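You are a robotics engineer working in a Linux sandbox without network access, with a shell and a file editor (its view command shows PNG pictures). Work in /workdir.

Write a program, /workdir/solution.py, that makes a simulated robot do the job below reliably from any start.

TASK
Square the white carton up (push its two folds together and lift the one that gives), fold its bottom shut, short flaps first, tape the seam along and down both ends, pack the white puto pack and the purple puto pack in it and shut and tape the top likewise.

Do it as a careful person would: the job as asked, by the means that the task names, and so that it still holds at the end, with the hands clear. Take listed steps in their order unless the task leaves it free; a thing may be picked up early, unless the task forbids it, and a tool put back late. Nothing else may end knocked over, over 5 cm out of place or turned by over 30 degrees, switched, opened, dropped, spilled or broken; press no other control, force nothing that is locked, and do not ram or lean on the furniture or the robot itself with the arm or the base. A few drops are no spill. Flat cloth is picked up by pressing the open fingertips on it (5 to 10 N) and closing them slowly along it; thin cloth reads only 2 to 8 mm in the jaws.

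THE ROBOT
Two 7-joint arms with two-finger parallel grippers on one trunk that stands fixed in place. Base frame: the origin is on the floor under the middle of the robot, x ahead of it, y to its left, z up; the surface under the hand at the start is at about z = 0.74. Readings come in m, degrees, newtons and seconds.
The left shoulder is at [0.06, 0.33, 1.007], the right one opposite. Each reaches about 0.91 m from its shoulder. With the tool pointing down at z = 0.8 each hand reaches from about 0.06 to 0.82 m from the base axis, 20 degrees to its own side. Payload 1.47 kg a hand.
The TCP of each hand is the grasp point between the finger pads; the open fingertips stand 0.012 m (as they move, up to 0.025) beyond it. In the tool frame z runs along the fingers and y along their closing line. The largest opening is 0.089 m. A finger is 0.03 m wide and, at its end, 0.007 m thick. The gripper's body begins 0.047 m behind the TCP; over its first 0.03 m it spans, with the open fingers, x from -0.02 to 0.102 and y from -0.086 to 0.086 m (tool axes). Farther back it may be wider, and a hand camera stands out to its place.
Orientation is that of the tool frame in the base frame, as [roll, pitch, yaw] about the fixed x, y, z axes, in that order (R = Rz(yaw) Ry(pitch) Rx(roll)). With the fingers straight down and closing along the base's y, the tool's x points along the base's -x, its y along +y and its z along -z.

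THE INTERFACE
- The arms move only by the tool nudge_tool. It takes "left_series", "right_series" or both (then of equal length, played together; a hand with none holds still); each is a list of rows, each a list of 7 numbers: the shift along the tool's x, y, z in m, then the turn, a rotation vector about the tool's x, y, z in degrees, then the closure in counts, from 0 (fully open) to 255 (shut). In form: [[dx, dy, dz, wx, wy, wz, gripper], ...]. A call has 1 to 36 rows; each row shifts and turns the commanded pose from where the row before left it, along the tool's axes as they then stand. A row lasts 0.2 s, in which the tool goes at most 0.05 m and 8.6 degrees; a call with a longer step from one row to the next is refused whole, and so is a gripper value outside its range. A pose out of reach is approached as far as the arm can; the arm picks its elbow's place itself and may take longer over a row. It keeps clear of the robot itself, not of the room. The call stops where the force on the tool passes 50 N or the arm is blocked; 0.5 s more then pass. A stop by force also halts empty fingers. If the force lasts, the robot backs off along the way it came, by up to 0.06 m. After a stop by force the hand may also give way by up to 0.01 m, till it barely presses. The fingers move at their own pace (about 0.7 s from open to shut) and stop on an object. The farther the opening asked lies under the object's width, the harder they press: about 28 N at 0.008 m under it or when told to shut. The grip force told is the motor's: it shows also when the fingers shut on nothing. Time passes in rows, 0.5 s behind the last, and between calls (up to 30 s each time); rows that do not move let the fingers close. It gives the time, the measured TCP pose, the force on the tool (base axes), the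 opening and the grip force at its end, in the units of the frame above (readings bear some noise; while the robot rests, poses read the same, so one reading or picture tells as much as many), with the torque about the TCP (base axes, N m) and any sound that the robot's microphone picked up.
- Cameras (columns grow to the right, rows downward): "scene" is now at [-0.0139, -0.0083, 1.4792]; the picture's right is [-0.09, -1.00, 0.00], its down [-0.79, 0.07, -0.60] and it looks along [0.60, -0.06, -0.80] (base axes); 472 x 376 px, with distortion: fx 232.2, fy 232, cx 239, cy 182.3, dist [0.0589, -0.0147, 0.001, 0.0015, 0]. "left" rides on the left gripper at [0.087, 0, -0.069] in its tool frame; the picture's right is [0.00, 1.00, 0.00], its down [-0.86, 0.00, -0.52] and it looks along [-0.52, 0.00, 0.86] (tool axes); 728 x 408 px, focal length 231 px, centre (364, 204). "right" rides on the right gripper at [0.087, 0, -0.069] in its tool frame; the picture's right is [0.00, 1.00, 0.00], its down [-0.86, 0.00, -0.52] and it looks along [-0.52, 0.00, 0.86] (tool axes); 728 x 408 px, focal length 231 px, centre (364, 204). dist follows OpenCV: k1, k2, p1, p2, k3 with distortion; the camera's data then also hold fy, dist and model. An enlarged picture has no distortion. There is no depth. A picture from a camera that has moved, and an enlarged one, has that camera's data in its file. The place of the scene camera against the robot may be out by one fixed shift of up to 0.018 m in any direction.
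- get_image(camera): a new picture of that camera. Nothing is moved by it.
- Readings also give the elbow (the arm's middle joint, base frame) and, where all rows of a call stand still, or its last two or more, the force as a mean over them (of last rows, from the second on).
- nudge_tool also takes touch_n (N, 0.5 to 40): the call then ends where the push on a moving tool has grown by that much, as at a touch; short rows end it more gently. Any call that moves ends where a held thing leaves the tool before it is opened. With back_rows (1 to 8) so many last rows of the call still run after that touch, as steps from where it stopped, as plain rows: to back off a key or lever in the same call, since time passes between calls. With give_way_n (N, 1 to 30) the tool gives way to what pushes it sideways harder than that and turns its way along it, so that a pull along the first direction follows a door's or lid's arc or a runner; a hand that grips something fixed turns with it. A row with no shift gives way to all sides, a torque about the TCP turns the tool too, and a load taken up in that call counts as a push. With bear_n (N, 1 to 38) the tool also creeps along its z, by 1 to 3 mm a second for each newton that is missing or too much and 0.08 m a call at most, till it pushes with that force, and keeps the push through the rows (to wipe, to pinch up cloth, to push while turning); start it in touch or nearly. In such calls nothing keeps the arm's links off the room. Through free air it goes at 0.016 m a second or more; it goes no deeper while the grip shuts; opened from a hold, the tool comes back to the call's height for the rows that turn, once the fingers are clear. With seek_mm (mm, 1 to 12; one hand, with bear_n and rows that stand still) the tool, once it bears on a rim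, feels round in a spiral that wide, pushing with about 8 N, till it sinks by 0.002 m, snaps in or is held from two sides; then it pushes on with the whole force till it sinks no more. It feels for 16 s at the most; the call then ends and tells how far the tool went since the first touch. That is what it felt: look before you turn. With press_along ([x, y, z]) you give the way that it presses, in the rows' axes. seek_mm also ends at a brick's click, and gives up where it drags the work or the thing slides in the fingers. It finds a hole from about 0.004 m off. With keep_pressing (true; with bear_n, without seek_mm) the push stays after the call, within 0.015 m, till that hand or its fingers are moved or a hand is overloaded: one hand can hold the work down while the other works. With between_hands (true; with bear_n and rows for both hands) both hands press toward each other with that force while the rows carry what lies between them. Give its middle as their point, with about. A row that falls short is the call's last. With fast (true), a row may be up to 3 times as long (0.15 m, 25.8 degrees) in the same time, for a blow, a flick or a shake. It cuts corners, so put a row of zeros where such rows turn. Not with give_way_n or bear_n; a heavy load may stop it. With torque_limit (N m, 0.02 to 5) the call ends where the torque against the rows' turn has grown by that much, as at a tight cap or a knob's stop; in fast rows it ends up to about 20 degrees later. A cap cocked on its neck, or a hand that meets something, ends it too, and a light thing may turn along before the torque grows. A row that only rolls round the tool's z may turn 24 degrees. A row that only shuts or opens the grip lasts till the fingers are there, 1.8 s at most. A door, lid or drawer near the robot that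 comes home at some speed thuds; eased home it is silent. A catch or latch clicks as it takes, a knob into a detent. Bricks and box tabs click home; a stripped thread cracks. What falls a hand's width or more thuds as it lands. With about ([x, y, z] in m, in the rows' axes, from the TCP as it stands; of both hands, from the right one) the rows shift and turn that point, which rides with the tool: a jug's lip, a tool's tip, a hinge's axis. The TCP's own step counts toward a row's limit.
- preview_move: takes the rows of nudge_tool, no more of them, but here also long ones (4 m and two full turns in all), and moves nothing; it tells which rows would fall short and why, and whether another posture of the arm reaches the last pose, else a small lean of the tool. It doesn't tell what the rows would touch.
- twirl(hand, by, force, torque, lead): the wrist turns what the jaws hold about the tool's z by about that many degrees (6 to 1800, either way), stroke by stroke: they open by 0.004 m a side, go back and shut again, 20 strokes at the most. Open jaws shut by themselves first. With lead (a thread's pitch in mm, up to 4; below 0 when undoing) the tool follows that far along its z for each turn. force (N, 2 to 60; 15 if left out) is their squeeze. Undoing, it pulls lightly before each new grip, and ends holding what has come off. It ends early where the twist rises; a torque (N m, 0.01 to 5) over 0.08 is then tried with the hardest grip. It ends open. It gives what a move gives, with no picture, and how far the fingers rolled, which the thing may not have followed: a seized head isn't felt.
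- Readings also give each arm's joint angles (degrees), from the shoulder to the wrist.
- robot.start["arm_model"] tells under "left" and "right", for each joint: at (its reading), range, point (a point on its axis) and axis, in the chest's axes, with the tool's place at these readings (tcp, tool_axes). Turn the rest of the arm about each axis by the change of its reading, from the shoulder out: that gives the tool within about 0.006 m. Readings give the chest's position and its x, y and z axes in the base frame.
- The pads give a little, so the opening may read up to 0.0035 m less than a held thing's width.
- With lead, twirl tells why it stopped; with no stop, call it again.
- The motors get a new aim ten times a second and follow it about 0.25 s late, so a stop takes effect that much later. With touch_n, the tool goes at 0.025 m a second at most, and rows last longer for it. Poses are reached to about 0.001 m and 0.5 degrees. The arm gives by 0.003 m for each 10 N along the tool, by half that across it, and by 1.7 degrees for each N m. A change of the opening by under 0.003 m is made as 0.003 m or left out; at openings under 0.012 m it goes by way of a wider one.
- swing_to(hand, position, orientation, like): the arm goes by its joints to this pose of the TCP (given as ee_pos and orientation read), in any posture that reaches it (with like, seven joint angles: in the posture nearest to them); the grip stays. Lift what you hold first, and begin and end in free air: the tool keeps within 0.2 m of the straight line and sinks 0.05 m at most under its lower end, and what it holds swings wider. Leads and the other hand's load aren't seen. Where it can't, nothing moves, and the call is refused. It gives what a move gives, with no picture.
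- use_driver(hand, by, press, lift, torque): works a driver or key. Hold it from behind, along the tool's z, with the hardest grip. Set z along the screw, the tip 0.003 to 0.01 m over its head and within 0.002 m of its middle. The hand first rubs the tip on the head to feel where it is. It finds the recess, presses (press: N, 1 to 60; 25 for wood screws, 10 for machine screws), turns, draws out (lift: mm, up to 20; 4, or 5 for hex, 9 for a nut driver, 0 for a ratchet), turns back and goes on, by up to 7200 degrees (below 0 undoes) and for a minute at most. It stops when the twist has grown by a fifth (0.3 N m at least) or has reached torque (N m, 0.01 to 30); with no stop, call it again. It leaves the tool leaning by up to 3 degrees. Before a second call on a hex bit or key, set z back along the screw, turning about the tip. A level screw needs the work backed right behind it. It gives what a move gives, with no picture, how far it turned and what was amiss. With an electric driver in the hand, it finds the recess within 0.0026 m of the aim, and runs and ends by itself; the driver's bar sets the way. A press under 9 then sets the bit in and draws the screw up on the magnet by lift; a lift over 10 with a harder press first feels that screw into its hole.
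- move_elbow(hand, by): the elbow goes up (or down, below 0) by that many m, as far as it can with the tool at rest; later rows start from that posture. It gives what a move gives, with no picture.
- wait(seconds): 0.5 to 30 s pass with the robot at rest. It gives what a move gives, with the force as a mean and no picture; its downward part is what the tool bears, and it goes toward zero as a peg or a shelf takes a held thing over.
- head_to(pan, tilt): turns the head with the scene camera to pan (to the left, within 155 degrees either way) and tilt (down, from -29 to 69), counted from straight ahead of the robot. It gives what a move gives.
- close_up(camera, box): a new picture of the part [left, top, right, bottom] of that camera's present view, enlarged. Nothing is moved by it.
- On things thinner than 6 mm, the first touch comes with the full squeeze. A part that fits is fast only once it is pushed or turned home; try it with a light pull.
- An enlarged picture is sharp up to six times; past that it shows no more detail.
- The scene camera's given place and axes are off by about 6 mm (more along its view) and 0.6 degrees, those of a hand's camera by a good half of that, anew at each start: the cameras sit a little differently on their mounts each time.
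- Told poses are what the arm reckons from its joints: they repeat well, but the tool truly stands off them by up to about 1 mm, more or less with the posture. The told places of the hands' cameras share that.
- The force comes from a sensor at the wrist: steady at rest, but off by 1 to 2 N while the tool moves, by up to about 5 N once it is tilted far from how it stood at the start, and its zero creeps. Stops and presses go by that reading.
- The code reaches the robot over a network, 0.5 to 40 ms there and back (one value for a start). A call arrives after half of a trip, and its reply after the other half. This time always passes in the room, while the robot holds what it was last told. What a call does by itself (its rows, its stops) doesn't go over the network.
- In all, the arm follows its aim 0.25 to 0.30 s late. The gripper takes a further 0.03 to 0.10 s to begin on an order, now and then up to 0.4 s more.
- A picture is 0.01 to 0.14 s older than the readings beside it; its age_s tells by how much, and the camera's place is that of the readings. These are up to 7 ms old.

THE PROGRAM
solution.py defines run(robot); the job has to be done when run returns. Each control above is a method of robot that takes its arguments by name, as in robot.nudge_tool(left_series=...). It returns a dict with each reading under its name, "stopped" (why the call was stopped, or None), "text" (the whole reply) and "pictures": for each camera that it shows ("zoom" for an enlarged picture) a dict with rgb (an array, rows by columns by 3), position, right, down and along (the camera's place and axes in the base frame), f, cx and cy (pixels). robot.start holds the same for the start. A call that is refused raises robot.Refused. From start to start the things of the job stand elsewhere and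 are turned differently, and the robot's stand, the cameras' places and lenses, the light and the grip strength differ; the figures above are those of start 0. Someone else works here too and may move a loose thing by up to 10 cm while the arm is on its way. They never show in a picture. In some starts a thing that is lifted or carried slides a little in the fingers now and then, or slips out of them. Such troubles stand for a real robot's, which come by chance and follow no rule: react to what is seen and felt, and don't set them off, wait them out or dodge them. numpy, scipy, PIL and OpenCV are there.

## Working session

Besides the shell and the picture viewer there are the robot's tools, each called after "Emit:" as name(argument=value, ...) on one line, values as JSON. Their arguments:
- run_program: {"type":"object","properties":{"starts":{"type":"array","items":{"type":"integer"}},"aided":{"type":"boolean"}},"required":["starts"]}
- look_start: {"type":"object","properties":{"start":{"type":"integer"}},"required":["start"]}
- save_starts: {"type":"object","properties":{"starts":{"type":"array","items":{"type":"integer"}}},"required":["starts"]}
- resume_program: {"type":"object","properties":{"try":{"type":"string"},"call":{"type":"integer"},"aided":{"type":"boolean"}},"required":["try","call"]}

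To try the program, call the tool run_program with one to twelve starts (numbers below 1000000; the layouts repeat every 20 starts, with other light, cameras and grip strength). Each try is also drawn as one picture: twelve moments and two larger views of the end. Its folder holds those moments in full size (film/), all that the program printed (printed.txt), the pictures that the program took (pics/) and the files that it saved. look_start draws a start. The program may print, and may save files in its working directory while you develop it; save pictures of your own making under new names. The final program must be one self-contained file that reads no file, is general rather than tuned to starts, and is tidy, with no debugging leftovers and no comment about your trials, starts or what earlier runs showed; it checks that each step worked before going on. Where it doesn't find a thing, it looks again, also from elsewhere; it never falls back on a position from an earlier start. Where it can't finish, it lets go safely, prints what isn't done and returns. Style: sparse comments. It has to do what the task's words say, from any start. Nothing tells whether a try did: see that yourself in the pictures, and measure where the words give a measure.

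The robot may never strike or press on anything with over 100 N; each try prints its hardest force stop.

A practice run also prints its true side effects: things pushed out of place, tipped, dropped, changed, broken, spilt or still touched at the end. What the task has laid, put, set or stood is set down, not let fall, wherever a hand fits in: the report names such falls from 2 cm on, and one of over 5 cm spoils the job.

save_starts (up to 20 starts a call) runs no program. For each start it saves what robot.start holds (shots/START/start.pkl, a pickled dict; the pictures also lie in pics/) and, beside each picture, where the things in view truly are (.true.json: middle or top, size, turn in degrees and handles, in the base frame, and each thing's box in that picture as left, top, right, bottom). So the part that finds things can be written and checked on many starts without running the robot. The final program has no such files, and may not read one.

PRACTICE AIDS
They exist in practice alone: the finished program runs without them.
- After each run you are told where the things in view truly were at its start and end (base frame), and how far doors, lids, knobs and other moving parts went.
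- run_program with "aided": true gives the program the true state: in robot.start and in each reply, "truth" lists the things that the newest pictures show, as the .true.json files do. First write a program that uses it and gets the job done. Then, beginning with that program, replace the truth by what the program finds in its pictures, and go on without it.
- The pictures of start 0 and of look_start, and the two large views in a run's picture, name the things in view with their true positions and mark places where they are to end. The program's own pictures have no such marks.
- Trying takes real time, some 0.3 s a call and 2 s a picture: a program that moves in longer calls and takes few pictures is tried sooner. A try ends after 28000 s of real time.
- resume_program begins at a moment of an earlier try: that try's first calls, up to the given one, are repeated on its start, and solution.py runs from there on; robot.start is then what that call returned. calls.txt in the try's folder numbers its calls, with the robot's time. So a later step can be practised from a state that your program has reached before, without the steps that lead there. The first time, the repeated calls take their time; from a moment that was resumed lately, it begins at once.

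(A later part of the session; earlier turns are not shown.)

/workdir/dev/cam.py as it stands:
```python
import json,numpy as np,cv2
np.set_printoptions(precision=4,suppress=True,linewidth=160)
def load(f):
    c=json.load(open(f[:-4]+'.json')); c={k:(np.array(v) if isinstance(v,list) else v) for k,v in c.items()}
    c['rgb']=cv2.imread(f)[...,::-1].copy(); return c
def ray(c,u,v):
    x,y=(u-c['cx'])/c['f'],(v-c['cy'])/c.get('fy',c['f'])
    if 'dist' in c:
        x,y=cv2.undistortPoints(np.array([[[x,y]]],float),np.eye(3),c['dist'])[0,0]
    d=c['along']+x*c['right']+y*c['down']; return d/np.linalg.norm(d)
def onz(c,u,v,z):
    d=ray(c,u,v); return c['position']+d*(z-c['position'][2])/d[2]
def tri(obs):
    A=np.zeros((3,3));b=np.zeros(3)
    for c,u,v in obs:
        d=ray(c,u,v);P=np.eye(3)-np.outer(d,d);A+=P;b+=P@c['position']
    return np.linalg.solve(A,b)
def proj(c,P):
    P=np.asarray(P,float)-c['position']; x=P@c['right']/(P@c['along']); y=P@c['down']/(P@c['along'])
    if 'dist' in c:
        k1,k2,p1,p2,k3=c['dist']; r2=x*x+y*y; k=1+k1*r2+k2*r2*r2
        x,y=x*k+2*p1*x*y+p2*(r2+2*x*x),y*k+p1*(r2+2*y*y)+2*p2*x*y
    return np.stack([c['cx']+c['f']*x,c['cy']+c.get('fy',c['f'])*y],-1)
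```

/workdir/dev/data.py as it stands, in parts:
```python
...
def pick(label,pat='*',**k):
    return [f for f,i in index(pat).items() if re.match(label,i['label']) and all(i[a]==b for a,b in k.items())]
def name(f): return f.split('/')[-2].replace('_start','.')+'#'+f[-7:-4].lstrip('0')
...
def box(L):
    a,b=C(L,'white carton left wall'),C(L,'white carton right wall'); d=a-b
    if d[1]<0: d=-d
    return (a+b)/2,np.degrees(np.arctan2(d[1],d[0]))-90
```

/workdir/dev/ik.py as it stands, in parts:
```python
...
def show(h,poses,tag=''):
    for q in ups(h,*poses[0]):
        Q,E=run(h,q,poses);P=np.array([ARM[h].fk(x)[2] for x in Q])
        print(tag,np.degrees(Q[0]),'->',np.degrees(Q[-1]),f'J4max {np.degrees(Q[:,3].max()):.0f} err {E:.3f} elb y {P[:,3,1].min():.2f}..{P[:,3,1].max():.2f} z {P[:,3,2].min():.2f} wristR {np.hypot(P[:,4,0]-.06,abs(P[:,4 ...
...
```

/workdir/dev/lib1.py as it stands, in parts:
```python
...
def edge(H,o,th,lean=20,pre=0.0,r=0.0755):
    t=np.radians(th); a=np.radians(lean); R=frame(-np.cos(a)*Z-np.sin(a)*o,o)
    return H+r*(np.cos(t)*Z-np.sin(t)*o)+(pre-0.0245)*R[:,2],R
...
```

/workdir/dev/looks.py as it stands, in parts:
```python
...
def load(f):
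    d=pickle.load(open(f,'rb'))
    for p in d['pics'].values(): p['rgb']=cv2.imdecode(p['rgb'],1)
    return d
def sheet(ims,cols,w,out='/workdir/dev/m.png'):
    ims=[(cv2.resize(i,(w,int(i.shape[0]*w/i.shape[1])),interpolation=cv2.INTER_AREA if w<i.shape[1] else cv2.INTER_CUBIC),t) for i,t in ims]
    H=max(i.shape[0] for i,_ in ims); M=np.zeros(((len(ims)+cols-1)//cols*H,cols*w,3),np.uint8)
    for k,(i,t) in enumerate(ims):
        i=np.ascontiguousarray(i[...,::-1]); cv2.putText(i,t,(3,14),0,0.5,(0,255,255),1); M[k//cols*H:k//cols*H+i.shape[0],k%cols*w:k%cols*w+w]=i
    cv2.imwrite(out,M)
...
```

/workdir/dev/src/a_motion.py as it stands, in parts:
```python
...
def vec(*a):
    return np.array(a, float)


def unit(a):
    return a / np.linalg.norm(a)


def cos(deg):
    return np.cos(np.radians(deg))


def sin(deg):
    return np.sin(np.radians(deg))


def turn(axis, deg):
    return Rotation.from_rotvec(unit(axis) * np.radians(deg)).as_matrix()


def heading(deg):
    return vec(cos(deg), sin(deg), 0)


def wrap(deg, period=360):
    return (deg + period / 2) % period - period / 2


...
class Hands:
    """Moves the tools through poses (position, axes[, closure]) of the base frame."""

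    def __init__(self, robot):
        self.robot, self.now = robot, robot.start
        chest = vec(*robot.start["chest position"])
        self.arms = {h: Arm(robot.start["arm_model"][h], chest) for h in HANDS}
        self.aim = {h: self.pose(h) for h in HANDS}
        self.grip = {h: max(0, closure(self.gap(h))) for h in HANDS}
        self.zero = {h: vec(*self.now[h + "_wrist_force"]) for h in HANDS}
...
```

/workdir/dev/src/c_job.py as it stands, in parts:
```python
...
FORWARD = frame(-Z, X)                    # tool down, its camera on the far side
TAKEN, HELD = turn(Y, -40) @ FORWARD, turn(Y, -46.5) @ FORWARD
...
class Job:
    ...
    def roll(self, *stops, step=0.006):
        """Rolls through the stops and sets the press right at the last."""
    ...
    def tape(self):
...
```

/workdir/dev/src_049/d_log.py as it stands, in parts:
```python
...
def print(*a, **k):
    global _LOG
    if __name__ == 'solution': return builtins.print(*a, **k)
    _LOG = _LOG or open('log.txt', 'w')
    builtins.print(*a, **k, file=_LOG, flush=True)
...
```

View /workdir/runs/060_start30/film.png

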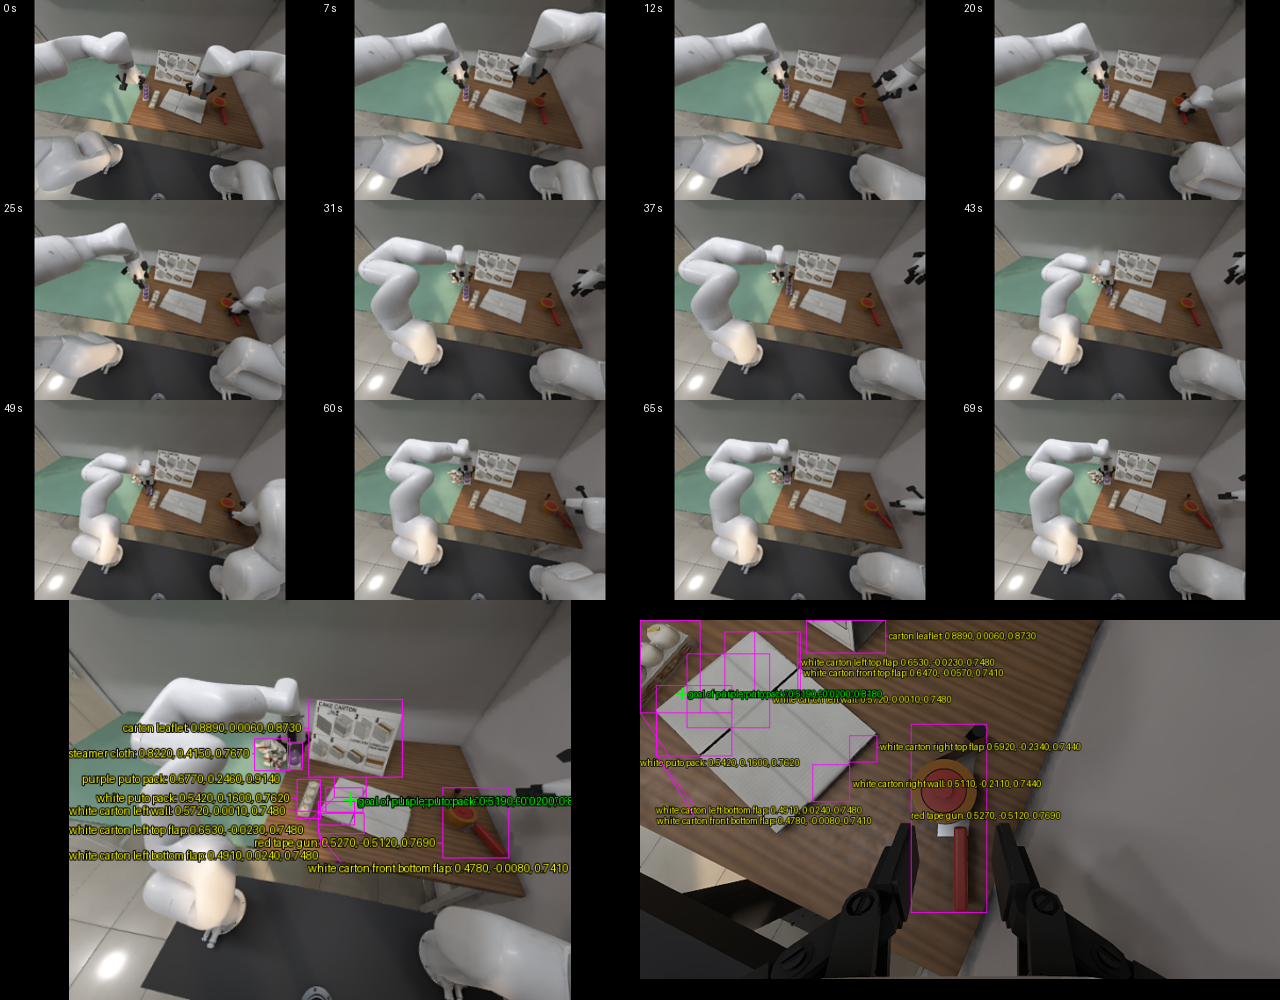

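```bash
cd /workdir && grep -E "^[0-9]+ " runs/060_start30/log.txt | tail -16 | sed 's/\b0\./\./g; s/; the commanded.*//' | cut -c1-220; grep -n "grip_force" runs/060_start30/calls.txt | head -3; tail -22 runs/060_start30/calls.txt | cut -c1-150; python3 - <<'E'
import pickle,glob
for r in ['059_start30','059_start35','057_start26','058_start29']:
    for f in sorted(glob.glob(f'/workdir/runs/{r}/look*.pkl')):
        d=pickle.load(open(f,'rb'))
        if d['now']['right_grip_force']>5 or d['now']['left_grip_force']>5: print(r,d['label'],round(d['now']['right_grip_force']),round(d['now']['left_grip_force']),end='; ')
    print()
E
```

```text
44 grip_gun:642 r[.489 -.501 .94 ] F[1.3 1.2 -.4] q[ 7 -17 -30 150 46 14 -72]  
46 grip_gun:646 r[.493 -.502 .824] F[-.2 0 -.2]  
49 grip_gun:647 r[.492 -.502 .769] F[-.1 0 -.3]  
50 grip_gun:649 r[.492 -.501 .769] F[.3 .5 .1]  
52 l[.676 .247 1.021] F[-.2 -.2 -1.2] r[.492 -.501 1.019] F[-.1 -.3 -4.7]  
54 l[.675 .246 .81 ] F[0 -.2 -1.8] r[.492 -.502 .809] F[-.2 -.2 -4.3]  
57 l[.676 .247 1.022] F[0 -.2 -1 ] r[.492 -.501 1.019] F[-.2 -.1 -4.3]  
58 l[.676 .246 .812] F[-.2 0 -.9] r[.493 -.502 .809] F[-.4 -.3 -4.3]  
60 l[.676 .246 .923] F[.1 .1 -1.8] r[.493 -.501 .923] F[-.1 -.3 -.6] row 4 (right hand): the held thing left the tool 
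61 r[.493 -.501 1.023] F[-.2 .1 -.6]  
63 grip_gun:642 SW r[.491 -.501 .939] F[-.2 -.1 -.4] q[-7 -15 -16 148 57 17 -80]  
64 grip_gun:642 r[.491 -.501 .939] F[-.2 -.3 -.3] q[-7 -15 -16 148 57 17 -80]  
65 grip_gun:642 r[.483 -.546 .94 ] F[.3 .6 -.6] q[-10 -7 -28 137 53 41 -101] !! the right wrist leant on something, up to 21 N | stops so far: 1 row 3 (right hand): the arm was blocked (hand on something outside) 
67 r[.483 -.547 1.039] F[.6 .1 -.7] !! the right wrist leant on something, up to 13 N | stops so far: 1  
68 grip_gun:642 r[.484 -.544 1.01 ] F[.4 -.4 .2] q[-12 -14 -26 132 41 48 -88] !! the right wrist leant on something, up to 35 N | stops so far: 2 row 3 (right hand): the arm was blocked 
69 r[.484 -.544 1.018] F[.4 .3 -.1] !! the right wrist leant on something, up to 27 N | stops so far: 3 row 2 (right hand): the arm was blocked 
28 44.5 s nudge_tool
29 44.5 s get_image
30 46.0 s nudge_tool
31 48.8 s nudge_tool
32 49.7 s nudge_tool
33 52.2 s nudge_tool
34 54.3 s nudge_tool
35 54.3 s get_image
36 54.3 s get_image
37 56.6 s nudge_tool
38 58.5 s nudge_tool
39 58.6 s get_image
40 58.6 s get_image
41 60.0 s nudge_tool
42 61.3 s nudge_tool
43 62.7 s swing_to
44 63.8 s nudge_tool
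45 63.9 s get_image
46 65.3 s nudge_tool
47 66.7 s nudge_tool
48 67.7 s nudge_tool
49 68.6 s nudge_tool
059_start30 flat 17 23; 059_start30 flat 23 22; 059_start30 moved 19 23; 059_start30 moved 21 0; 059_start30 moved 20 0; 
059_start35 flat 23 23; 059_start35 flat 23 20; 059_start35 moved 23 23; 059_start35 moved 23 0; 059_start35 moved 22 0; 
057_start26 flat 23 19; 057_start26 flat 22 21; 057_start26 moved 23 23; 057_start26 moved 22 0; 057_start26 moved 22 0; 
058_start29 flat 14 19; 058_start29 flat 19 17; 058_start29 moved 16 19; 058_start29 moved 20 0; 058_start29 moved 19 0; 058_start29 held 24 0; 058_start29 moved 23 0; 058_start29 held 24 4; 058_start29 held 24 19; 058_start29 held 24 0; 058_start29 moved 24 0; 058_start29 held 24 4; 058_start29 held 24 19; 058_start29 moved 0 21; 058_start29 moved 0 22; 058_start29 moved 0 23; 058_start29 moved 0 23; 
```

```bash
cd /workdir
cd dev && python3 - <<'E'
from data import *
ims=[]
for n in ['059_start35','059_start39']:
    fs=pick('gun',n); L=load(fs[-1]); print(n,L['truth']['red tape gun']); 
    if n[-2:]=='35': ims.append((L['pics']['right']['rgb'],n))
L=load(pick('gun','059_start21')[-1]); ims.append((L['pics']['right']['rgb'],'gun FORWARD'))
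L=load(pick('held','059_start21')[1]); ims.append((L['pics']['right']['rgb'],'held 21'))
L=load(pick('held','059_start25')[1]); ims.append((L['pics']['right']['rgb'],'held 25'))
L=load(pick('pack white','059_start21')[0]); ims.append((L['pics']['left']['rgb'],'white'))
L=load(pick('pack purple','059_start21')[0]); ims.append((L['pics']['left']['rgb'],'purple'))
ims=[(i[40:380,150:580],t) for i,t in ims]
sheet(ims,3,560)
E
```

```text
059_start35 {'name': 'red tape gun', 'centre': [0.561, -0.535, 0.767], 'size': [0.307, 0.125, 0.058], 'yaw': 2.0, 'tilt': 176, 'foot_top_z': [0.727, 0.808], 'handles': [[0.467, -0.521, 0.761]]}
059_start39 {'name': 'red tape gun', 'centre': [0.723, -0.397, 0.767], 'size': [0.307, 0.125, 0.058], 'yaw': -179.0, 'tilt': 176, 'foot_top_z': [0.727, 0.808], 'handles': [[0.816, -0.412, 0.761]]}
```

View /workdir/dev/m.png

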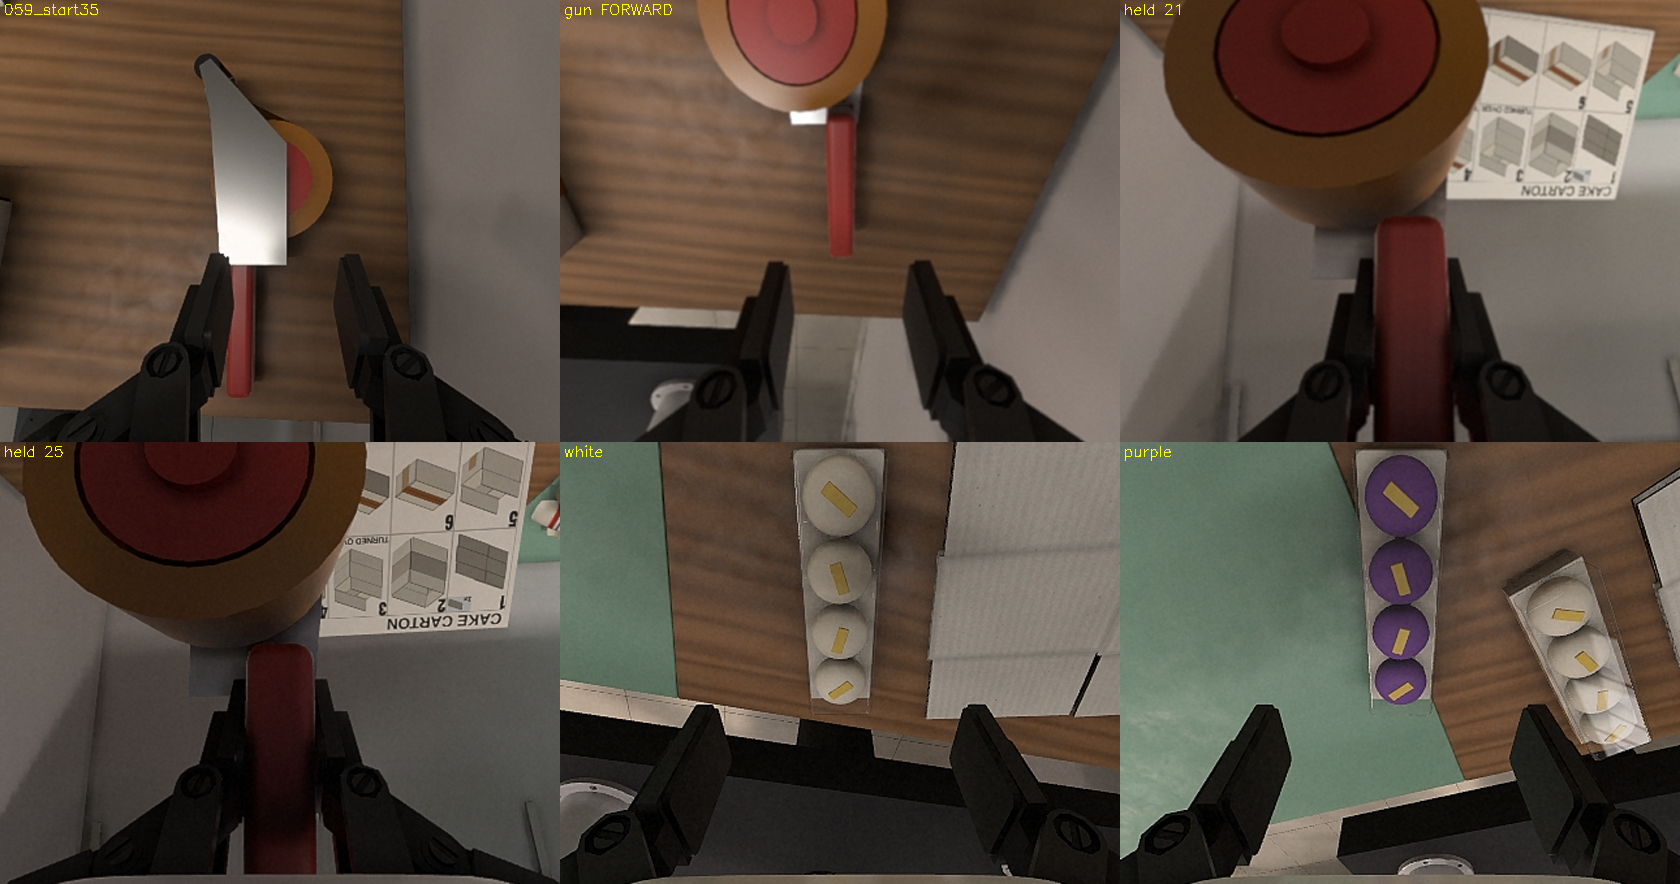

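```bash
cd /workdir/dev && cat > stats.py <<'E'
from data import *
import cam
def Rz(d): c,s=np.cos(np.radians(d)),np.sin(np.radians(d)); return np.array([[c,-s,0],[s,c,0],[0,0,1]])
def P(p): return {k:(np.array(v) if isinstance(v,(list,tuple)) else v) for k,v in p.items()}
def col(p,pts):
    uv=cam.proj(p,pts); im=cv2.GaussianBlur(p['rgb'].astype(np.float32),(0,0),.8); o=[]
    for u,v in uv:
        if 2<u<im.shape[1]-2 and 2<v<im.shape[0]-2:
            l=np.log(im[int(v+.5),int(u+.5)]+6); o.append([l[0]-l[1],l[1]-l[2],l[1]])
    return o
S={}
for f in pick('gun')[::2]:
    L=load(f); t=L['truth']['red tape gun']
    if t.get('tilt',0)>5: continue
    p=P(L['pics']['right']); c=np.array([*t['centre'][:2],.74]); R=Rz(t['yaw'])
    ring=lambda r,z:[c+R@[.04+r*np.cos(a),.0075+r*np.sin(a),z] for a in np.arange(0,6.2,.8)]
    S.setdefault('hub',[]).extend(col(p,ring(.026,.055))); S.setdefault('roll',[]).extend(col(p,ring(.047,.053)))
    S.setdefault('wood',[]).extend(col(p,[c+R@[x,.1,0] for x in (0,.05,.1)]))
for f in pick('pack')[::2]:
    L=load(f); n=L['label'].split()[1]; t=L['truth'][n+' puto pack']; p=P(L['pics']['left']); c=np.array([*t['centre'][:2],.74]); R=Rz(t['yaw'])
    S.setdefault(n,[]).extend(col(p,[c+R@[x,y,.025] for x in (-.072,-.024,.024,.072) for y in (-.016,.016)]))
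    S.setdefault('strip',[]).extend(col(p,[c+R@[x,0,.036] for x in (-.072,-.024,.024,.072)]))
for k,v in S.items():
    v=np.array(v); print(k,len(v),*[f"{n}{np.percentile(v[:,i],[3,25,50,75,97]).round(2)}" for i,n in enumerate('abL')])
L=load(pick('gun','059_start35')[-1]); p=P(L['pics']['right']); t=L['truth']['red tape gun']; c=np.array(t['centre']); R=Rz(t['yaw'])
for u,v in [(219,265),(287,265),(287,143),(210,57),(199,66),(211,110)]:
    w=cam.onz(p,150+u*430/560,40+v*430/560,.797); print((R.T@(w-c))*[1,-1,0])
L=load(pick('pack purple','059_start21')[0]); p=P(L['pics']['left']); t=L['truth']['purple puto pack']; c=np.array(t['centre']); R=Rz(t['yaw']); print(t)
for z in (.765,.775): print([ (R.T@(cam.onz(p,150+(u-1120)*430/560,40+(v-442)*430/560,z)-c))[:2].round(3).tolist() for u,v in [(1401,499),(1400,579),(1401,641),(1401,690),(1365,495),(1438,495),(1401,455)]])
E
python3 stats.py
```

```text
hub 309 a[0.47 0.71 0.85 0.95 1.07] b[-0.01  0.05  0.07  0.11  0.18] L[3.51 3.93 4.09 4.29 4.65]
roll 260 a[0.15 0.35 0.4  0.43 0.48] b[0.1  0.44 0.64 0.76 0.88] L[3.95 4.37 4.49 4.62 5.09]
wood 100 a[0.15 0.23 0.25 0.28 0.33] b[0.1  0.2  0.24 0.28 0.36] L[3.97 4.46 4.58 4.65 4.84]
purple 214 a[0.2  0.29 0.32 0.35 0.4 ] b[-0.58 -0.53 -0.5  -0.47 -0.23] L[3.91 4.15 4.29 4.42 4.61]
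strip 195 a[0.02 0.11 0.14 0.18 0.32] b[-0.41  0.26  0.5   0.56  0.66] L[4.41 4.79 5.03 5.19 5.43]
white 176 a[-0.03  0.    0.04  0.07  0.09] b[0.03 0.06 0.09 0.11 0.15] L[4.67 4.92 5.08 5.23 5.44]
[-0.0414 -0.0312  0.    ]
[-0.0413  0.0247  0.    ]
[0.0642 0.0249 0.    ]
[ 0.1469 -0.0457  0.    ]
[ 0.1377 -0.0554  0.    ]
[ 0.0948 -0.0428  0.    ]
{'name': 'purple puto pack', 'centre': [0.54, 0.217, 0.762], 'size': [0.196, 0.056, 0.045], 'yaw': -20.0, 'tilt': 0, 'foot_top_z': [0.74, 0.785]}
[[0.072, -0.001], [0.021, -0.001], [-0.03, -0.001], [-0.079, -0.001], [0.074, 0.021], [0.074, -0.025], [0.095, -0.001]]
[[0.073, -0.001], [0.024, -0.001], [-0.024, -0.001], [-0.072, -0.001], [0.075, 0.02], [0.075, -0.023], [0.095, -0.001]]
```

```bash
cd /workdir/dev && cat > src/b_see.py <<'E'


# ---- pictures

WOOD = vec(0.25, 0.24)                    # hues as (ln R/G, ln G/B)
HUES = np.array([(0.03, 0.06), (0.85, 0.07), (0.42, 0.68), (0.32, -0.5), (0.14, 0.5)])
CARD, RED, AMBER, PURPLE, YELLOW, LIGHT, OTHER = range(7)


class View:
    """A camera's picture as maps: how much each pixel is of each hue, and how light."""

    def __init__(self, picture):
        self.origin = vec(*picture["position"])
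        self.axes = np.array([picture["right"], picture["down"], picture["along"]], float)
        self.lens = picture["f"], picture.get("fy", picture["f"]), picture["cx"], picture["cy"]
        self.distortion = picture.get("dist", (0, 0))[:2]
        log = np.log(cv2.GaussianBlur(np.float32(picture["rgb"]), (0, 0), 0.8) + 6)
        a, b = log[..., 0] - log[..., 1] - WOOD[0], log[..., 1] - log[..., 2] - WOOD[1]
        lit = np.clip(2 * (log.max(2) - 3), 0, 1)
        self.maps = [np.float32(lit * np.clip(np.minimum(a * u + b * v, 1) - abs(a * v - b * u), 0, 1))
                     for u, v in (HUES - WOOD) / ((HUES - WOOD) ** 2).sum(1, keepdims=True)] + [log[..., 1]]

    def read(self, layer, points, shifts=np.zeros((1, 3))):
        """The map at the points (columns) under each shift (rows); NaN outside the picture."""
        x, y, z = np.float32(self.axes @ shifts.T)[:, :, None] + np.float32(self.axes @ (points - self.origin).T)[:, None]
        z = np.maximum(z, 0.01)
        x, y = x / z, y / z
        (fx, fy, cx, cy), (k1, k2) = self.lens, self.distortion
        r2 = np.minimum(x * x + y * y, 3)
        bulge = 1 + k1 * r2 + k2 * r2 * r2
        return cv2.remap(self.maps[layer], np.float32(cx + fx * bulge * x), np.float32(cy + fy * bulge * y),
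                         cv2.INTER_LINEAR, borderValue=np.nan)


class Prism:
    """A convex outline (anticlockwise) drawn out from low to high, as a part of a thing's shape."""

    def __init__(self, hue, outline, low, high, axes=np.eye(3), origin=np.zeros(3)):
        foot, top = (origin + np.c_[outline, np.full(len(outline), z)] @ axes.T for z in (low, high))
        sides = np.cross(np.roll(foot, -1, 0) - foot, axes[:, 2])
        self.hue = hue
        self.normals = np.vstack([sides / np.linalg.norm(sides, axis=1, keepdims=True), -axes[:, 2], axes[:, 2]])
        self.bounds = (self.normals * np.vstack([foot, foot[0], top[0]])).sum(1)
        self.edges = np.vstack([foot, top, foot]), np.vstack([np.roll(foot, -1, 0), np.roll(top, -1, 0), top])

    def cast(self, eye, rays):
        """How far along each ray it is met, and its normal there."""
        facing = rays @ self.normals.T + 1e-12
        reach = (self.bounds - self.normals @ eye) / facing
        entry = np.where(facing < 0, reach, 0)
        met = entry.max(1) < np.where(facing > 0, reach, np.inf).min(1)
        return np.where(met, entry.max(1), np.inf), self.normals[entry.argmax(1)]


def oblong(x0, x1, y0, y1):
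    return np.array([(x0, y0), (x1, y0), (x1, y1), (x0, y1)])


def disc(x, y, radius, corners=16):
    return vec(x, y) + radius * np.array([heading(360 * i / corners)[:2] for i in range(corners)])


class Probes:
    """Pairs of points astride the edges of a shape as a camera sees it, with the hues that they should show."""

    def __init__(self, shape, eye, astride, spacing, parts=None):
        starts, ends = (np.vstack([part.edges[i] for part in parts or shape]) for i in (0, 1))
        counts = np.int32(np.cumsum(np.linalg.norm(ends - starts, axis=1)) / spacing)
        counts = np.diff(np.r_[0, counts])
        edge = np.repeat(np.arange(len(counts)), counts)
        points = starts[edge] + np.concatenate([(np.arange(n) + 0.5) / max(n, 1) for n in counts])[:, None] * (ends - starts)[edge]
        across = np.cross((ends - starts)[edge], points - eye)
        across *= astride / np.linalg.norm(across, axis=1, keepdims=True)
        one = np.vstack([points + across, points - across])
        other = np.roll(one, len(points), 0)
        depths, normals = map(np.array, zip(*(part.cast(eye, one - eye) for part in shape)))
        first, depth = depths.argmin(0), depths.min(0)
        hue = np.where(depth < np.inf, np.array([part.hue for part in shape])[first], OTHER)
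        normal = normals[first, np.arange(len(one))]
        border = hue != np.roll(hue, len(points))
        crease = ((normal * np.roll(normal, len(points), 0)).sum(1) < 0.9) | (np.roll(depth, len(points)) > depth + 0.04)
        self.borders = [(h, one[border & (hue == h)], other[border & (hue == h)]) for h in set(hue[border]) - {OTHER}]
        self.fills = [(h, one[~border & (hue == h)][::4]) for h in set(hue[~border]) - {OTHER}]
        marked = (border | crease) & (hue != OTHER)
        self.marks = one[marked], other[marked]

    def score(self, view, R, shifts, shading):
        """How well the picture shows them when turned by R and shifted, from 0 to about 1."""
        def mean(columns, unseen):
            return np.nan_to_num(np.hstack(columns), nan=unseen).mean(1) if columns else unseen

        read = lambda layer, points: view.read(layer, points @ R.T, shifts)
        fit = mean([np.tanh(1.5 * (read(h, inner) - read(h, outer))) for h, inner, outer in self.borders], 0.0)
        if shading and len(self.marks[0]):
            steps = np.tanh(5 * abs(read(LIGHT, self.marks[0]) - read(LIGHT, self.marks[1])))
            fit = (1 - shading) * fit + shading * mean([steps], 0.0)
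        return fit * mean([read(h, points) for h, points in self.fills], 0.7)


def match(shape, views, at, yaw, reach, swivel, stance=np.eye(3), plane=np.eye(3), shading=0.0):
    """The best (score, place, yaw) of a shape that slides and swivels in a plane around the given ones."""
    ticks = np.linspace(-reach, reach, 2 * int(np.clip(reach / 0.01, 4, 15)) + 1)
    pitch = ticks[1] - ticks[0]
    shifts = at + np.array([(x, y, 0) for x in ticks for y in ticks]) @ plane.T
    yaws = yaw + np.linspace(-swivel, swivel, 2 * int(np.clip(swivel / 6, 3, 30)) + 1)
    scores = np.zeros((len(yaws), len(shifts)))
    for view in views:
        astride = max(0.9 * pitch, 1.5 * np.linalg.norm(view.origin - at) / view.lens[0])
        for i, angle in enumerate(yaws):
            R = plane @ turn(Z, angle) @ stance
            if i == 0 or swivel > 10:
                middle = R if swivel > 10 else plane @ turn(Z, yaw) @ stance
                probes = Probes(shape, middle.T @ (view.origin - at), astride, 3 * astride)
            scores[i] += probes.score(view, R, shifts, shading) / len(views)
    weights = np.maximum(scores - 0.9 * scores.max(), 0) ** 2
    i, j = np.unravel_index(scores.argmax(), scores.shape)
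    weights *= (abs(np.arange(len(yaws)) - i) < 3)[:, None] & (np.linalg.norm(shifts - shifts[j], axis=1) < 2.5 * pitch)
    weights[i, j] += 1e-9
    return scores[i, j], weights.sum(0) @ shifts / weights.sum(), weights.sum(1) @ yaws / weights.sum()


# ---- shapes

GUN = [Prism(RED, oblong(-0.1535, -0.024, -0.028, -0.006), 0.011, 0.047),
       Prism(AMBER, disc(0.04, 0.0075, 0.055, 20), 0.006, 0.053),
       Prism(RED, disc(0.04, 0.0075, 0.038, 20), 0.005, 0.054),
       Prism(OTHER, np.array([(-0.041, -0.031), (0.142, -0.057), (0.147, -0.046), (0.064, 0.025), (-0.041, 0.025)]), 0, 0.003)]


def pack_shape(hue):
    buns = (-0.072, -0.024, 0.024, 0.072)
    return ([Prism(CARD, oblong(-0.098, 0.098, -0.028, 0.028), 0, 0.002)]
            + [Prism(hue, disc(x, 0, 0.0215, 10), 0.014, 0.026) for x in buns]
            + [Prism(YELLOW, disc(x, 0, 0.006, 6), 0.034, 0.035) for x in buns])


def carton_shape(stance, front=(0, 0, 0, 0), back=0, skew=90):
    """Walls, back flaps, front flaps; each near, right, far, left when the front end is up."""
    upright = stance != "lying"
    axis, across = (Z, X) if upright else (-X, Z)
    rise = 0.153 * (sin(skew) * across - cos(skew) * Y)
    middle = (Box.HEIGHTS[stance] if upright else rise[2] / 2 + 0.0015) * Z
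    corners = [middle + side * 0.1115 * Y + level * rise / 2 for side, level in ((1, -1), (-1, -1), (-1, 1), (1, 1))]
    walls, ends = [], {-1: [], 1: []}
    for a, b, angle in zip(corners, np.roll(corners, -1, 0), front):
        along, half = unit(b - a), np.linalg.norm(b - a) / 2
        inward = np.cross(along, axis) * np.sign(np.cross(along, axis) @ (middle - a))
        panel = lambda way, origin, start, stop, trim: Prism(CARD, oblong(start, stop, trim - half, half - trim), -0.0015, 0.0015,
                                                             np.column_stack([way, along, np.cross(way, along)]), origin)
        walls.append(panel(axis, (a + b) / 2, -0.05, 0.05, 0))
        for end, fold in ((-1, back), (1, angle)):
            hinge = (a + b) / 2 + end * (0.05 if half > 0.1 else 0.047) * axis
            ends[end].append(panel(cos(fold) * end * axis + sin(fold) * inward, hinge, 0, 0.0755, 0.002))
    return walls + ends[-1] + ends[1]
E
cat > vt.py <<'E'
# offline vision tests: exec motion + see
import sys,time,numpy as np
from data import *
exec(open('/workdir/dev/src/a_motion.py').read()); exec(open('/workdir/dev/src/b_see.py').read())
class Box: HEIGHTS = {"lying": 0.078, "inverted": 0.1255, "upright": 0.0515}
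np.set_printoptions(precision=3,suppress=True,linewidth=170)
def views(L,cams=None): return {k:View(p) for k,p in L['pics'].items() if not cams or k in cams}
def flaps(L,stance):
    T=L['truth']; end='bottom' if stance=='inverted' else 'top'
    g=lambda s: T.get(f'white carton {s} {end} flap',{}).get('now',0)
    n,f=('front','back') if stance=='inverted' else ('back','front')
    return (g(n),g('right'),g(f),g('left'))
def draw(L,k,shape,at,R,astride=.003):
    import cam
    p={a:(np.array(v) if isinstance(v,(list,tuple)) else v) for a,v in L['pics'][k].items()}; im=p['rgb'].copy()
    P=Probes(shape,R.T@(p['position']-at),astride,.006)
    for pts,col in [((P.marks[0]+P.marks[1])/2,(0,0,255))]+[((a+b)/2,(0,255,0)) for h,a,b in P.borders]:
        for u,v in cam.proj(p,pts@R.T+at): cv2.circle(im,(int(u+.5),int(v+.5)),0,col,-1)
    return im
def stats(name,E):
    E=np.array(E); print(name,len(E),'mean',E.mean(0),'sd',E.std(0),'max',abs(E).max(0),'min',E.min(0)[-1])
E
cat > t1.py <<'E'
from vt import *
ims=[]
for f,st in [(pick('carton','059_start21',stance='inverted')[2],'inverted'),(pick('carton','059_start37',stance='lying')[0],'lying')]:
    L=load(f); c,y=box(L); c[2]=.74; fl=flaps(L,st) if st!='lying' else (0,0,0,0); print(name(f),L['where'],c,y,fl)
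    sh=carton_shape(st,fl); V=views(L)
    t=time.time(); r=match(sh,list(V.values()),c+[.06,-.07,0],y+10,.15,36); print(r,time.time()-t)
    for k in V:
        t=time.time(); q=match(sh,[V[k]],r[1],r[2],.016,6,shading=.4); q=match(sh,[V[k]],q[1],q[2],.005,2,shading=.5); print(k,q[0],(q[1]-c)*1000,q[2]-y,time.time()-t)
        im=draw(L,k,sh,c,turn(Z,y)); m=np.uint8(np.dstack([V[k].maps[0]]*3)*255)
        cr=(slice(20,340),slice(164,564)) if k!='scene' else (slice(60,260),slice(130,380))
        ims.append((im[cr],k))
        if st=='inverted': ims.append((m[cr],k))
sheet([ims[i] for i in (0,2,4,1,3,5,6,7,8)],3,500)
E
python3 t1.py
```

```text
059.21#14 look:379 [ 0.466 -0.098  0.74 ] -0.2569300245035038 (45.7, 85.5, 0.0, 87.7)
(np.float64(0.3873963728547096), array([ 0.461, -0.108,  0.74 ]), np.float64(-2.2311752534660534)) 0.6409950256347656
left 0.463696151971817 [-1.962  4.086  0.   ] 0.6799188536310123 0.1196444034576416
right 0.4522947371006012 [-6.8963  1.1616  0.    ] 0.9356235192646013 0.12986397743225098
scene 0.6658656001091003 [-5.3493 -9.0669  0.    ] -0.059190175238536036 0.1020803451538086
059.37#8 look:379 [ 0.4845 -0.0295  0.74  ] 1.797931856900533 (0, 0, 0, 0)
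(np.float64(0.42299436777830124), array([ 0.4845, -0.0295,  0.74  ]), np.float64(-0.20206814309946708)) 0.6952581405639648
left 0.5749514102935791 [-1.9848 -5.7626 -0.    ] -0.7030237838805584 0.10255074501037598
right 0.3660646975040436 [ 1.7604 -1.583  -0.    ] 0.41042412275364804 0.10238814353942871
scene 0.6484872102737427 [-7.0197 -3.6646 -0.    ] 0.3853945207106797 0.08036231994628906
```

View /workdir/dev/m.png

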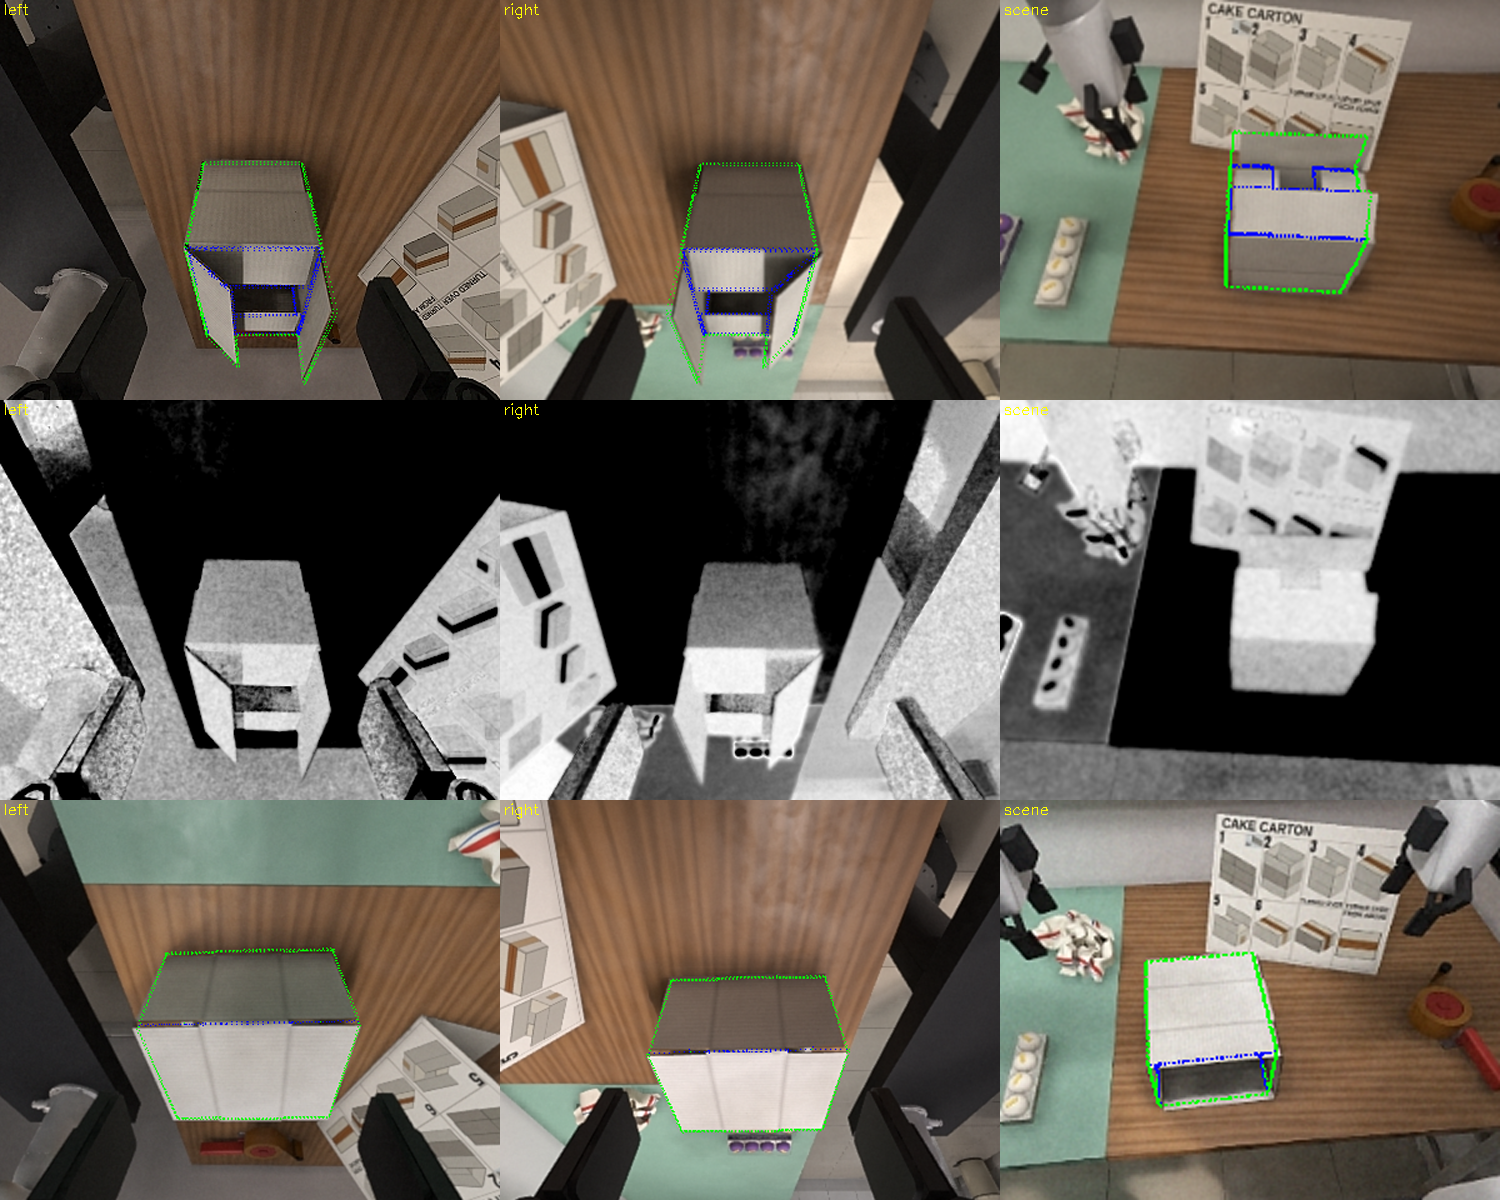

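```bash
cd /workdir/dev && cat > t2.py <<'E'
from vt import *
from multiprocessing import Pool
def one(f):
    rng=np.random.default_rng(abs(hash(name(f)))%9999)
    L=load(f); st=L['prior'][2]; T=L['truth']
    if not {'white carton left wall','white carton right wall'}<=L['fresh']: return
    c,y=box(L)
    if abs(c[2]-.74-Box.HEIGHTS[st])>.004: return
    c[2]=.74
    if st!='lying' and 'white carton' in L['fresh']: y=wrap(T['white carton']['yaw']+90,180)
    taped=T.get('white carton front bottom flap',{}).get('now',0)>80
    fl=flaps(L,st) if st!='lying' else (0,0,0,0)
    sh=carton_shape(st,fl,90*(taped and st!='inverted')); V=views(L)
    d=rng.uniform(-.07,.07,3)*[1,1,0]
    r=match(sh,list(V.values()),c+d,y+rng.uniform(-20,20),.15,36); o=[r[0],*(r[1]-c)[:2]*1000,r[2]-y]
    for k in ('left','right','scene'):
        q=match(sh,[V[k]],r[1],r[2],.016,6,shading=.4); q=match(sh,[V[k]],q[1],q[2],.005,2,shading=.5); o+=[q[0],*(q[1]-c)[:2]*1000,q[2]-y]
    return name(f),st,o
if __name__=='__main__':
    fs=pick('carton','057,058,059')
    with Pool(2) as P: R=[r for r in P.map(one,fs) if r]
    pickle.dump(R,open('t2.pkl','wb'))
    A=np.array([r[2] for r in R]); print(len(A)); print('coarse score',np.percentile(A[:,0],[0,5,50,100]),'maxerr',abs(A[:,1:4]).max(0))
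    for r in R:
        if max(abs(r[2][1]),abs(r[2][2]))>20 or r[2][0]<.2: print(r[0],r[1],np.round(r[2],2))
    for run in sorted({r[0].split('#')[0] for r in R}):
        B=np.array([r[2] for r in R if r[0].startswith(run+'#')]); f=lambda i:f"{B[:,i].mean():5.1f}±{B[:,i].std():.1f}"
        print(run,len(B),'L',f(5),f(6),f(7),'R',f(9),f(10),f(11),'S',f(13),f(14))
    M=(A[:,5:8]+A[:,9:12])/2; print('mean of hands: sd',M.std(0),'bias',M.mean(0),'max',abs(M).max(0))
E
time python3 t2.py
```

```text
279
coarse score [0.22  0.271 0.395 0.563] maxerr [51.028 21.602  4.117]
058.29#35 lying [  0.32 -43.03 -20.32   3.19   0.41 -38.58  -6.     0.02   0.39 -40.79  -1.21   0.54   0.65 -36.56 -21.12   0.09]
059.25#25 lying [  0.27 -51.03 -11.39   1.61   0.48 -53.98  -4.03  -1.71   0.27 -52.28  -6.42   2.7    0.39 -40.59 -14.05   1.5 ]
059.27#12 inverted [ 0.3   6.8  21.6  -0.08  0.35  3.9   1.38  2.29  0.3   0.71  3.56 -0.74  0.74  9.39 22.5   1.3 ]
059.27#18 inverted [ 0.38  2.46 20.22  0.72  0.49 -0.96 -0.11 -0.2   0.38  0.82  3.97  0.15  0.61  3.22 22.17  0.69]
059.27#42 upright [ 0.4   6.28 21.54 -2.16  0.52 -0.58  0.85 -0.04  0.39  0.44  6.04  0.19  0.69 14.57 20.35  0.06]
059.38#25 lying [  0.3  -25.68   6.42   4.12   0.43 -27.45   1.92   0.13   0.26 -25.79   4.44   1.24   0.63  -6.47   6.95   0.75]
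057.20 16 L  -1.3±0.8  -0.6±1.0  -0.1±0.3 R   0.2±0.6  -2.4±1.2  -0.0±0.4 S   6.5±1.6   8.3±1.1
057.23 6 L  -2.3±0.9  -0.5±0.9  -0.2±0.2 R   4.0±0.8   1.7±1.2  -0.5±0.3 S -16.7±1.2  -4.2±1.3
057.26 6 L  -0.2±3.6   1.1±2.9   0.8±1.9 R  -3.7±0.5   6.9±1.3   0.3±0.2 S  -2.0±0.8  11.2±1.5
057.34 6 L   3.0±2.7  -3.7±1.3   0.4±0.9 R  -0.1±0.3  -2.2±1.3  -0.1±0.3 S   5.1±2.5 -11.8±1.6
058.22 16 L  -3.3±0.6  -6.4±1.0   0.4±0.3 R   1.3±1.8  -3.0±5.4  -0.1±0.6 S   4.8±1.7 -19.7±1.4
058.26 16 L  -1.1±1.3   1.8±2.4  -0.1±0.7 R  -3.6±0.4   7.3±1.0   0.0±0.3 S  -2.5±1.0  11.3±1.4
058.29 10 L  -2.0±12.2  -4.0±1.5   0.2±0.4 R  -4.2±12.2  -2.2±0.9  -0.1±0.4 S  15.4±17.4 -21.6±1.7
058.31 17 L   3.0±0.6  -0.1±0.7   0.0±0.3 R   1.4±0.7   1.2±1.3   0.3±0.4 S  15.8±1.2   8.1±2.0
058.32 18 L   2.5±0.9  -2.8±0.9  -0.2±0.4 R   3.1±0.8   4.6±0.9  -0.1±0.2 S  14.4±1.1   7.6±1.3
058.34 17 L   2.4±1.7  -3.4±1.0   0.3±0.5 R  -0.0±0.5  -2.0±0.9  -0.0±0.3 S   4.7±1.4 -12.5±1.7
059.21 16 L  -1.5±0.6   3.9±1.1  -0.1±0.3 R  -4.2±1.6   1.7±2.5   0.3±0.4 S  -4.0±1.3 -10.6±1.7
059.24 16 L  -0.7±0.7   3.5±1.0  -0.1±0.3 R   0.6±0.8   5.7±1.7   0.5±0.3 S  18.2±1.7  -7.3±2.1
059.25 8 L -11.5±16.1  -2.8±1.1  -0.6±0.5 R  -7.6±16.9  -5.1±1.3   0.4±0.9 S   2.2±16.2 -13.8±1.5
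059.27 15 L  -0.1±1.9  -1.2±1.2   0.4±1.0 R   1.0±0.9   4.6±1.4   0.0±0.5 S  11.0±3.3  20.7±1.5
059.28 16 L   1.5±0.5   5.4±0.9  -0.6±0.3 R  -0.4±1.2   4.5±2.4  -0.5±0.4 S   7.0±2.0  16.1±1.3
059.30 8 L   2.4±1.0  -1.7±0.7  -0.6±0.2 R   6.4±1.2  -1.2±0.9  -0.7±0.6 S   2.2±2.8  15.6±1.4
059.33 8 L   0.5±1.0  -4.3±1.1  -0.5±0.5 R  -1.7±0.5  -3.0±0.8  -0.1±0.3 S  15.1±3.2 -10.3±3.4
059.35 12 L  -3.2±0.5  -4.1±0.8  -0.1±0.2 R  -3.0±0.4   4.9±1.6  -0.5±0.4 S  10.4±1.0   8.9±1.6
059.36 16 L  -2.0±2.0  -0.7±2.3   0.3±1.1 R   0.5±0.8   7.3±1.6   0.0±0.3 S  -5.8±2.2  -3.9±1.4
059.37 16 L  -3.4±1.2  -4.0±1.1  -0.4±0.3 R   1.4±0.7  -0.9±0.9   0.0±0.3 S  -7.5±2.6  -8.3±2.1
059.38 8 L  -6.4±8.0   2.8±1.0   0.3±0.3 R  -5.9±7.5   6.6±1.2   0.3±0.6 S  -0.2±2.6   6.4±1.4
059.39 12 L  -0.0±2.1   3.3±1.5   0.0±1.3 R   1.8±0.8  -3.9±1.7  -0.1±0.5 S  -4.0±1.8  10.2±1.0
mean of hands: sd [4.73  3.269 0.461] bias [-0.577  0.487 -0.019] max [53.128  9.121  2.696]
real	3m1.195s
user	5m31.113s
sys	0m7.227s
```

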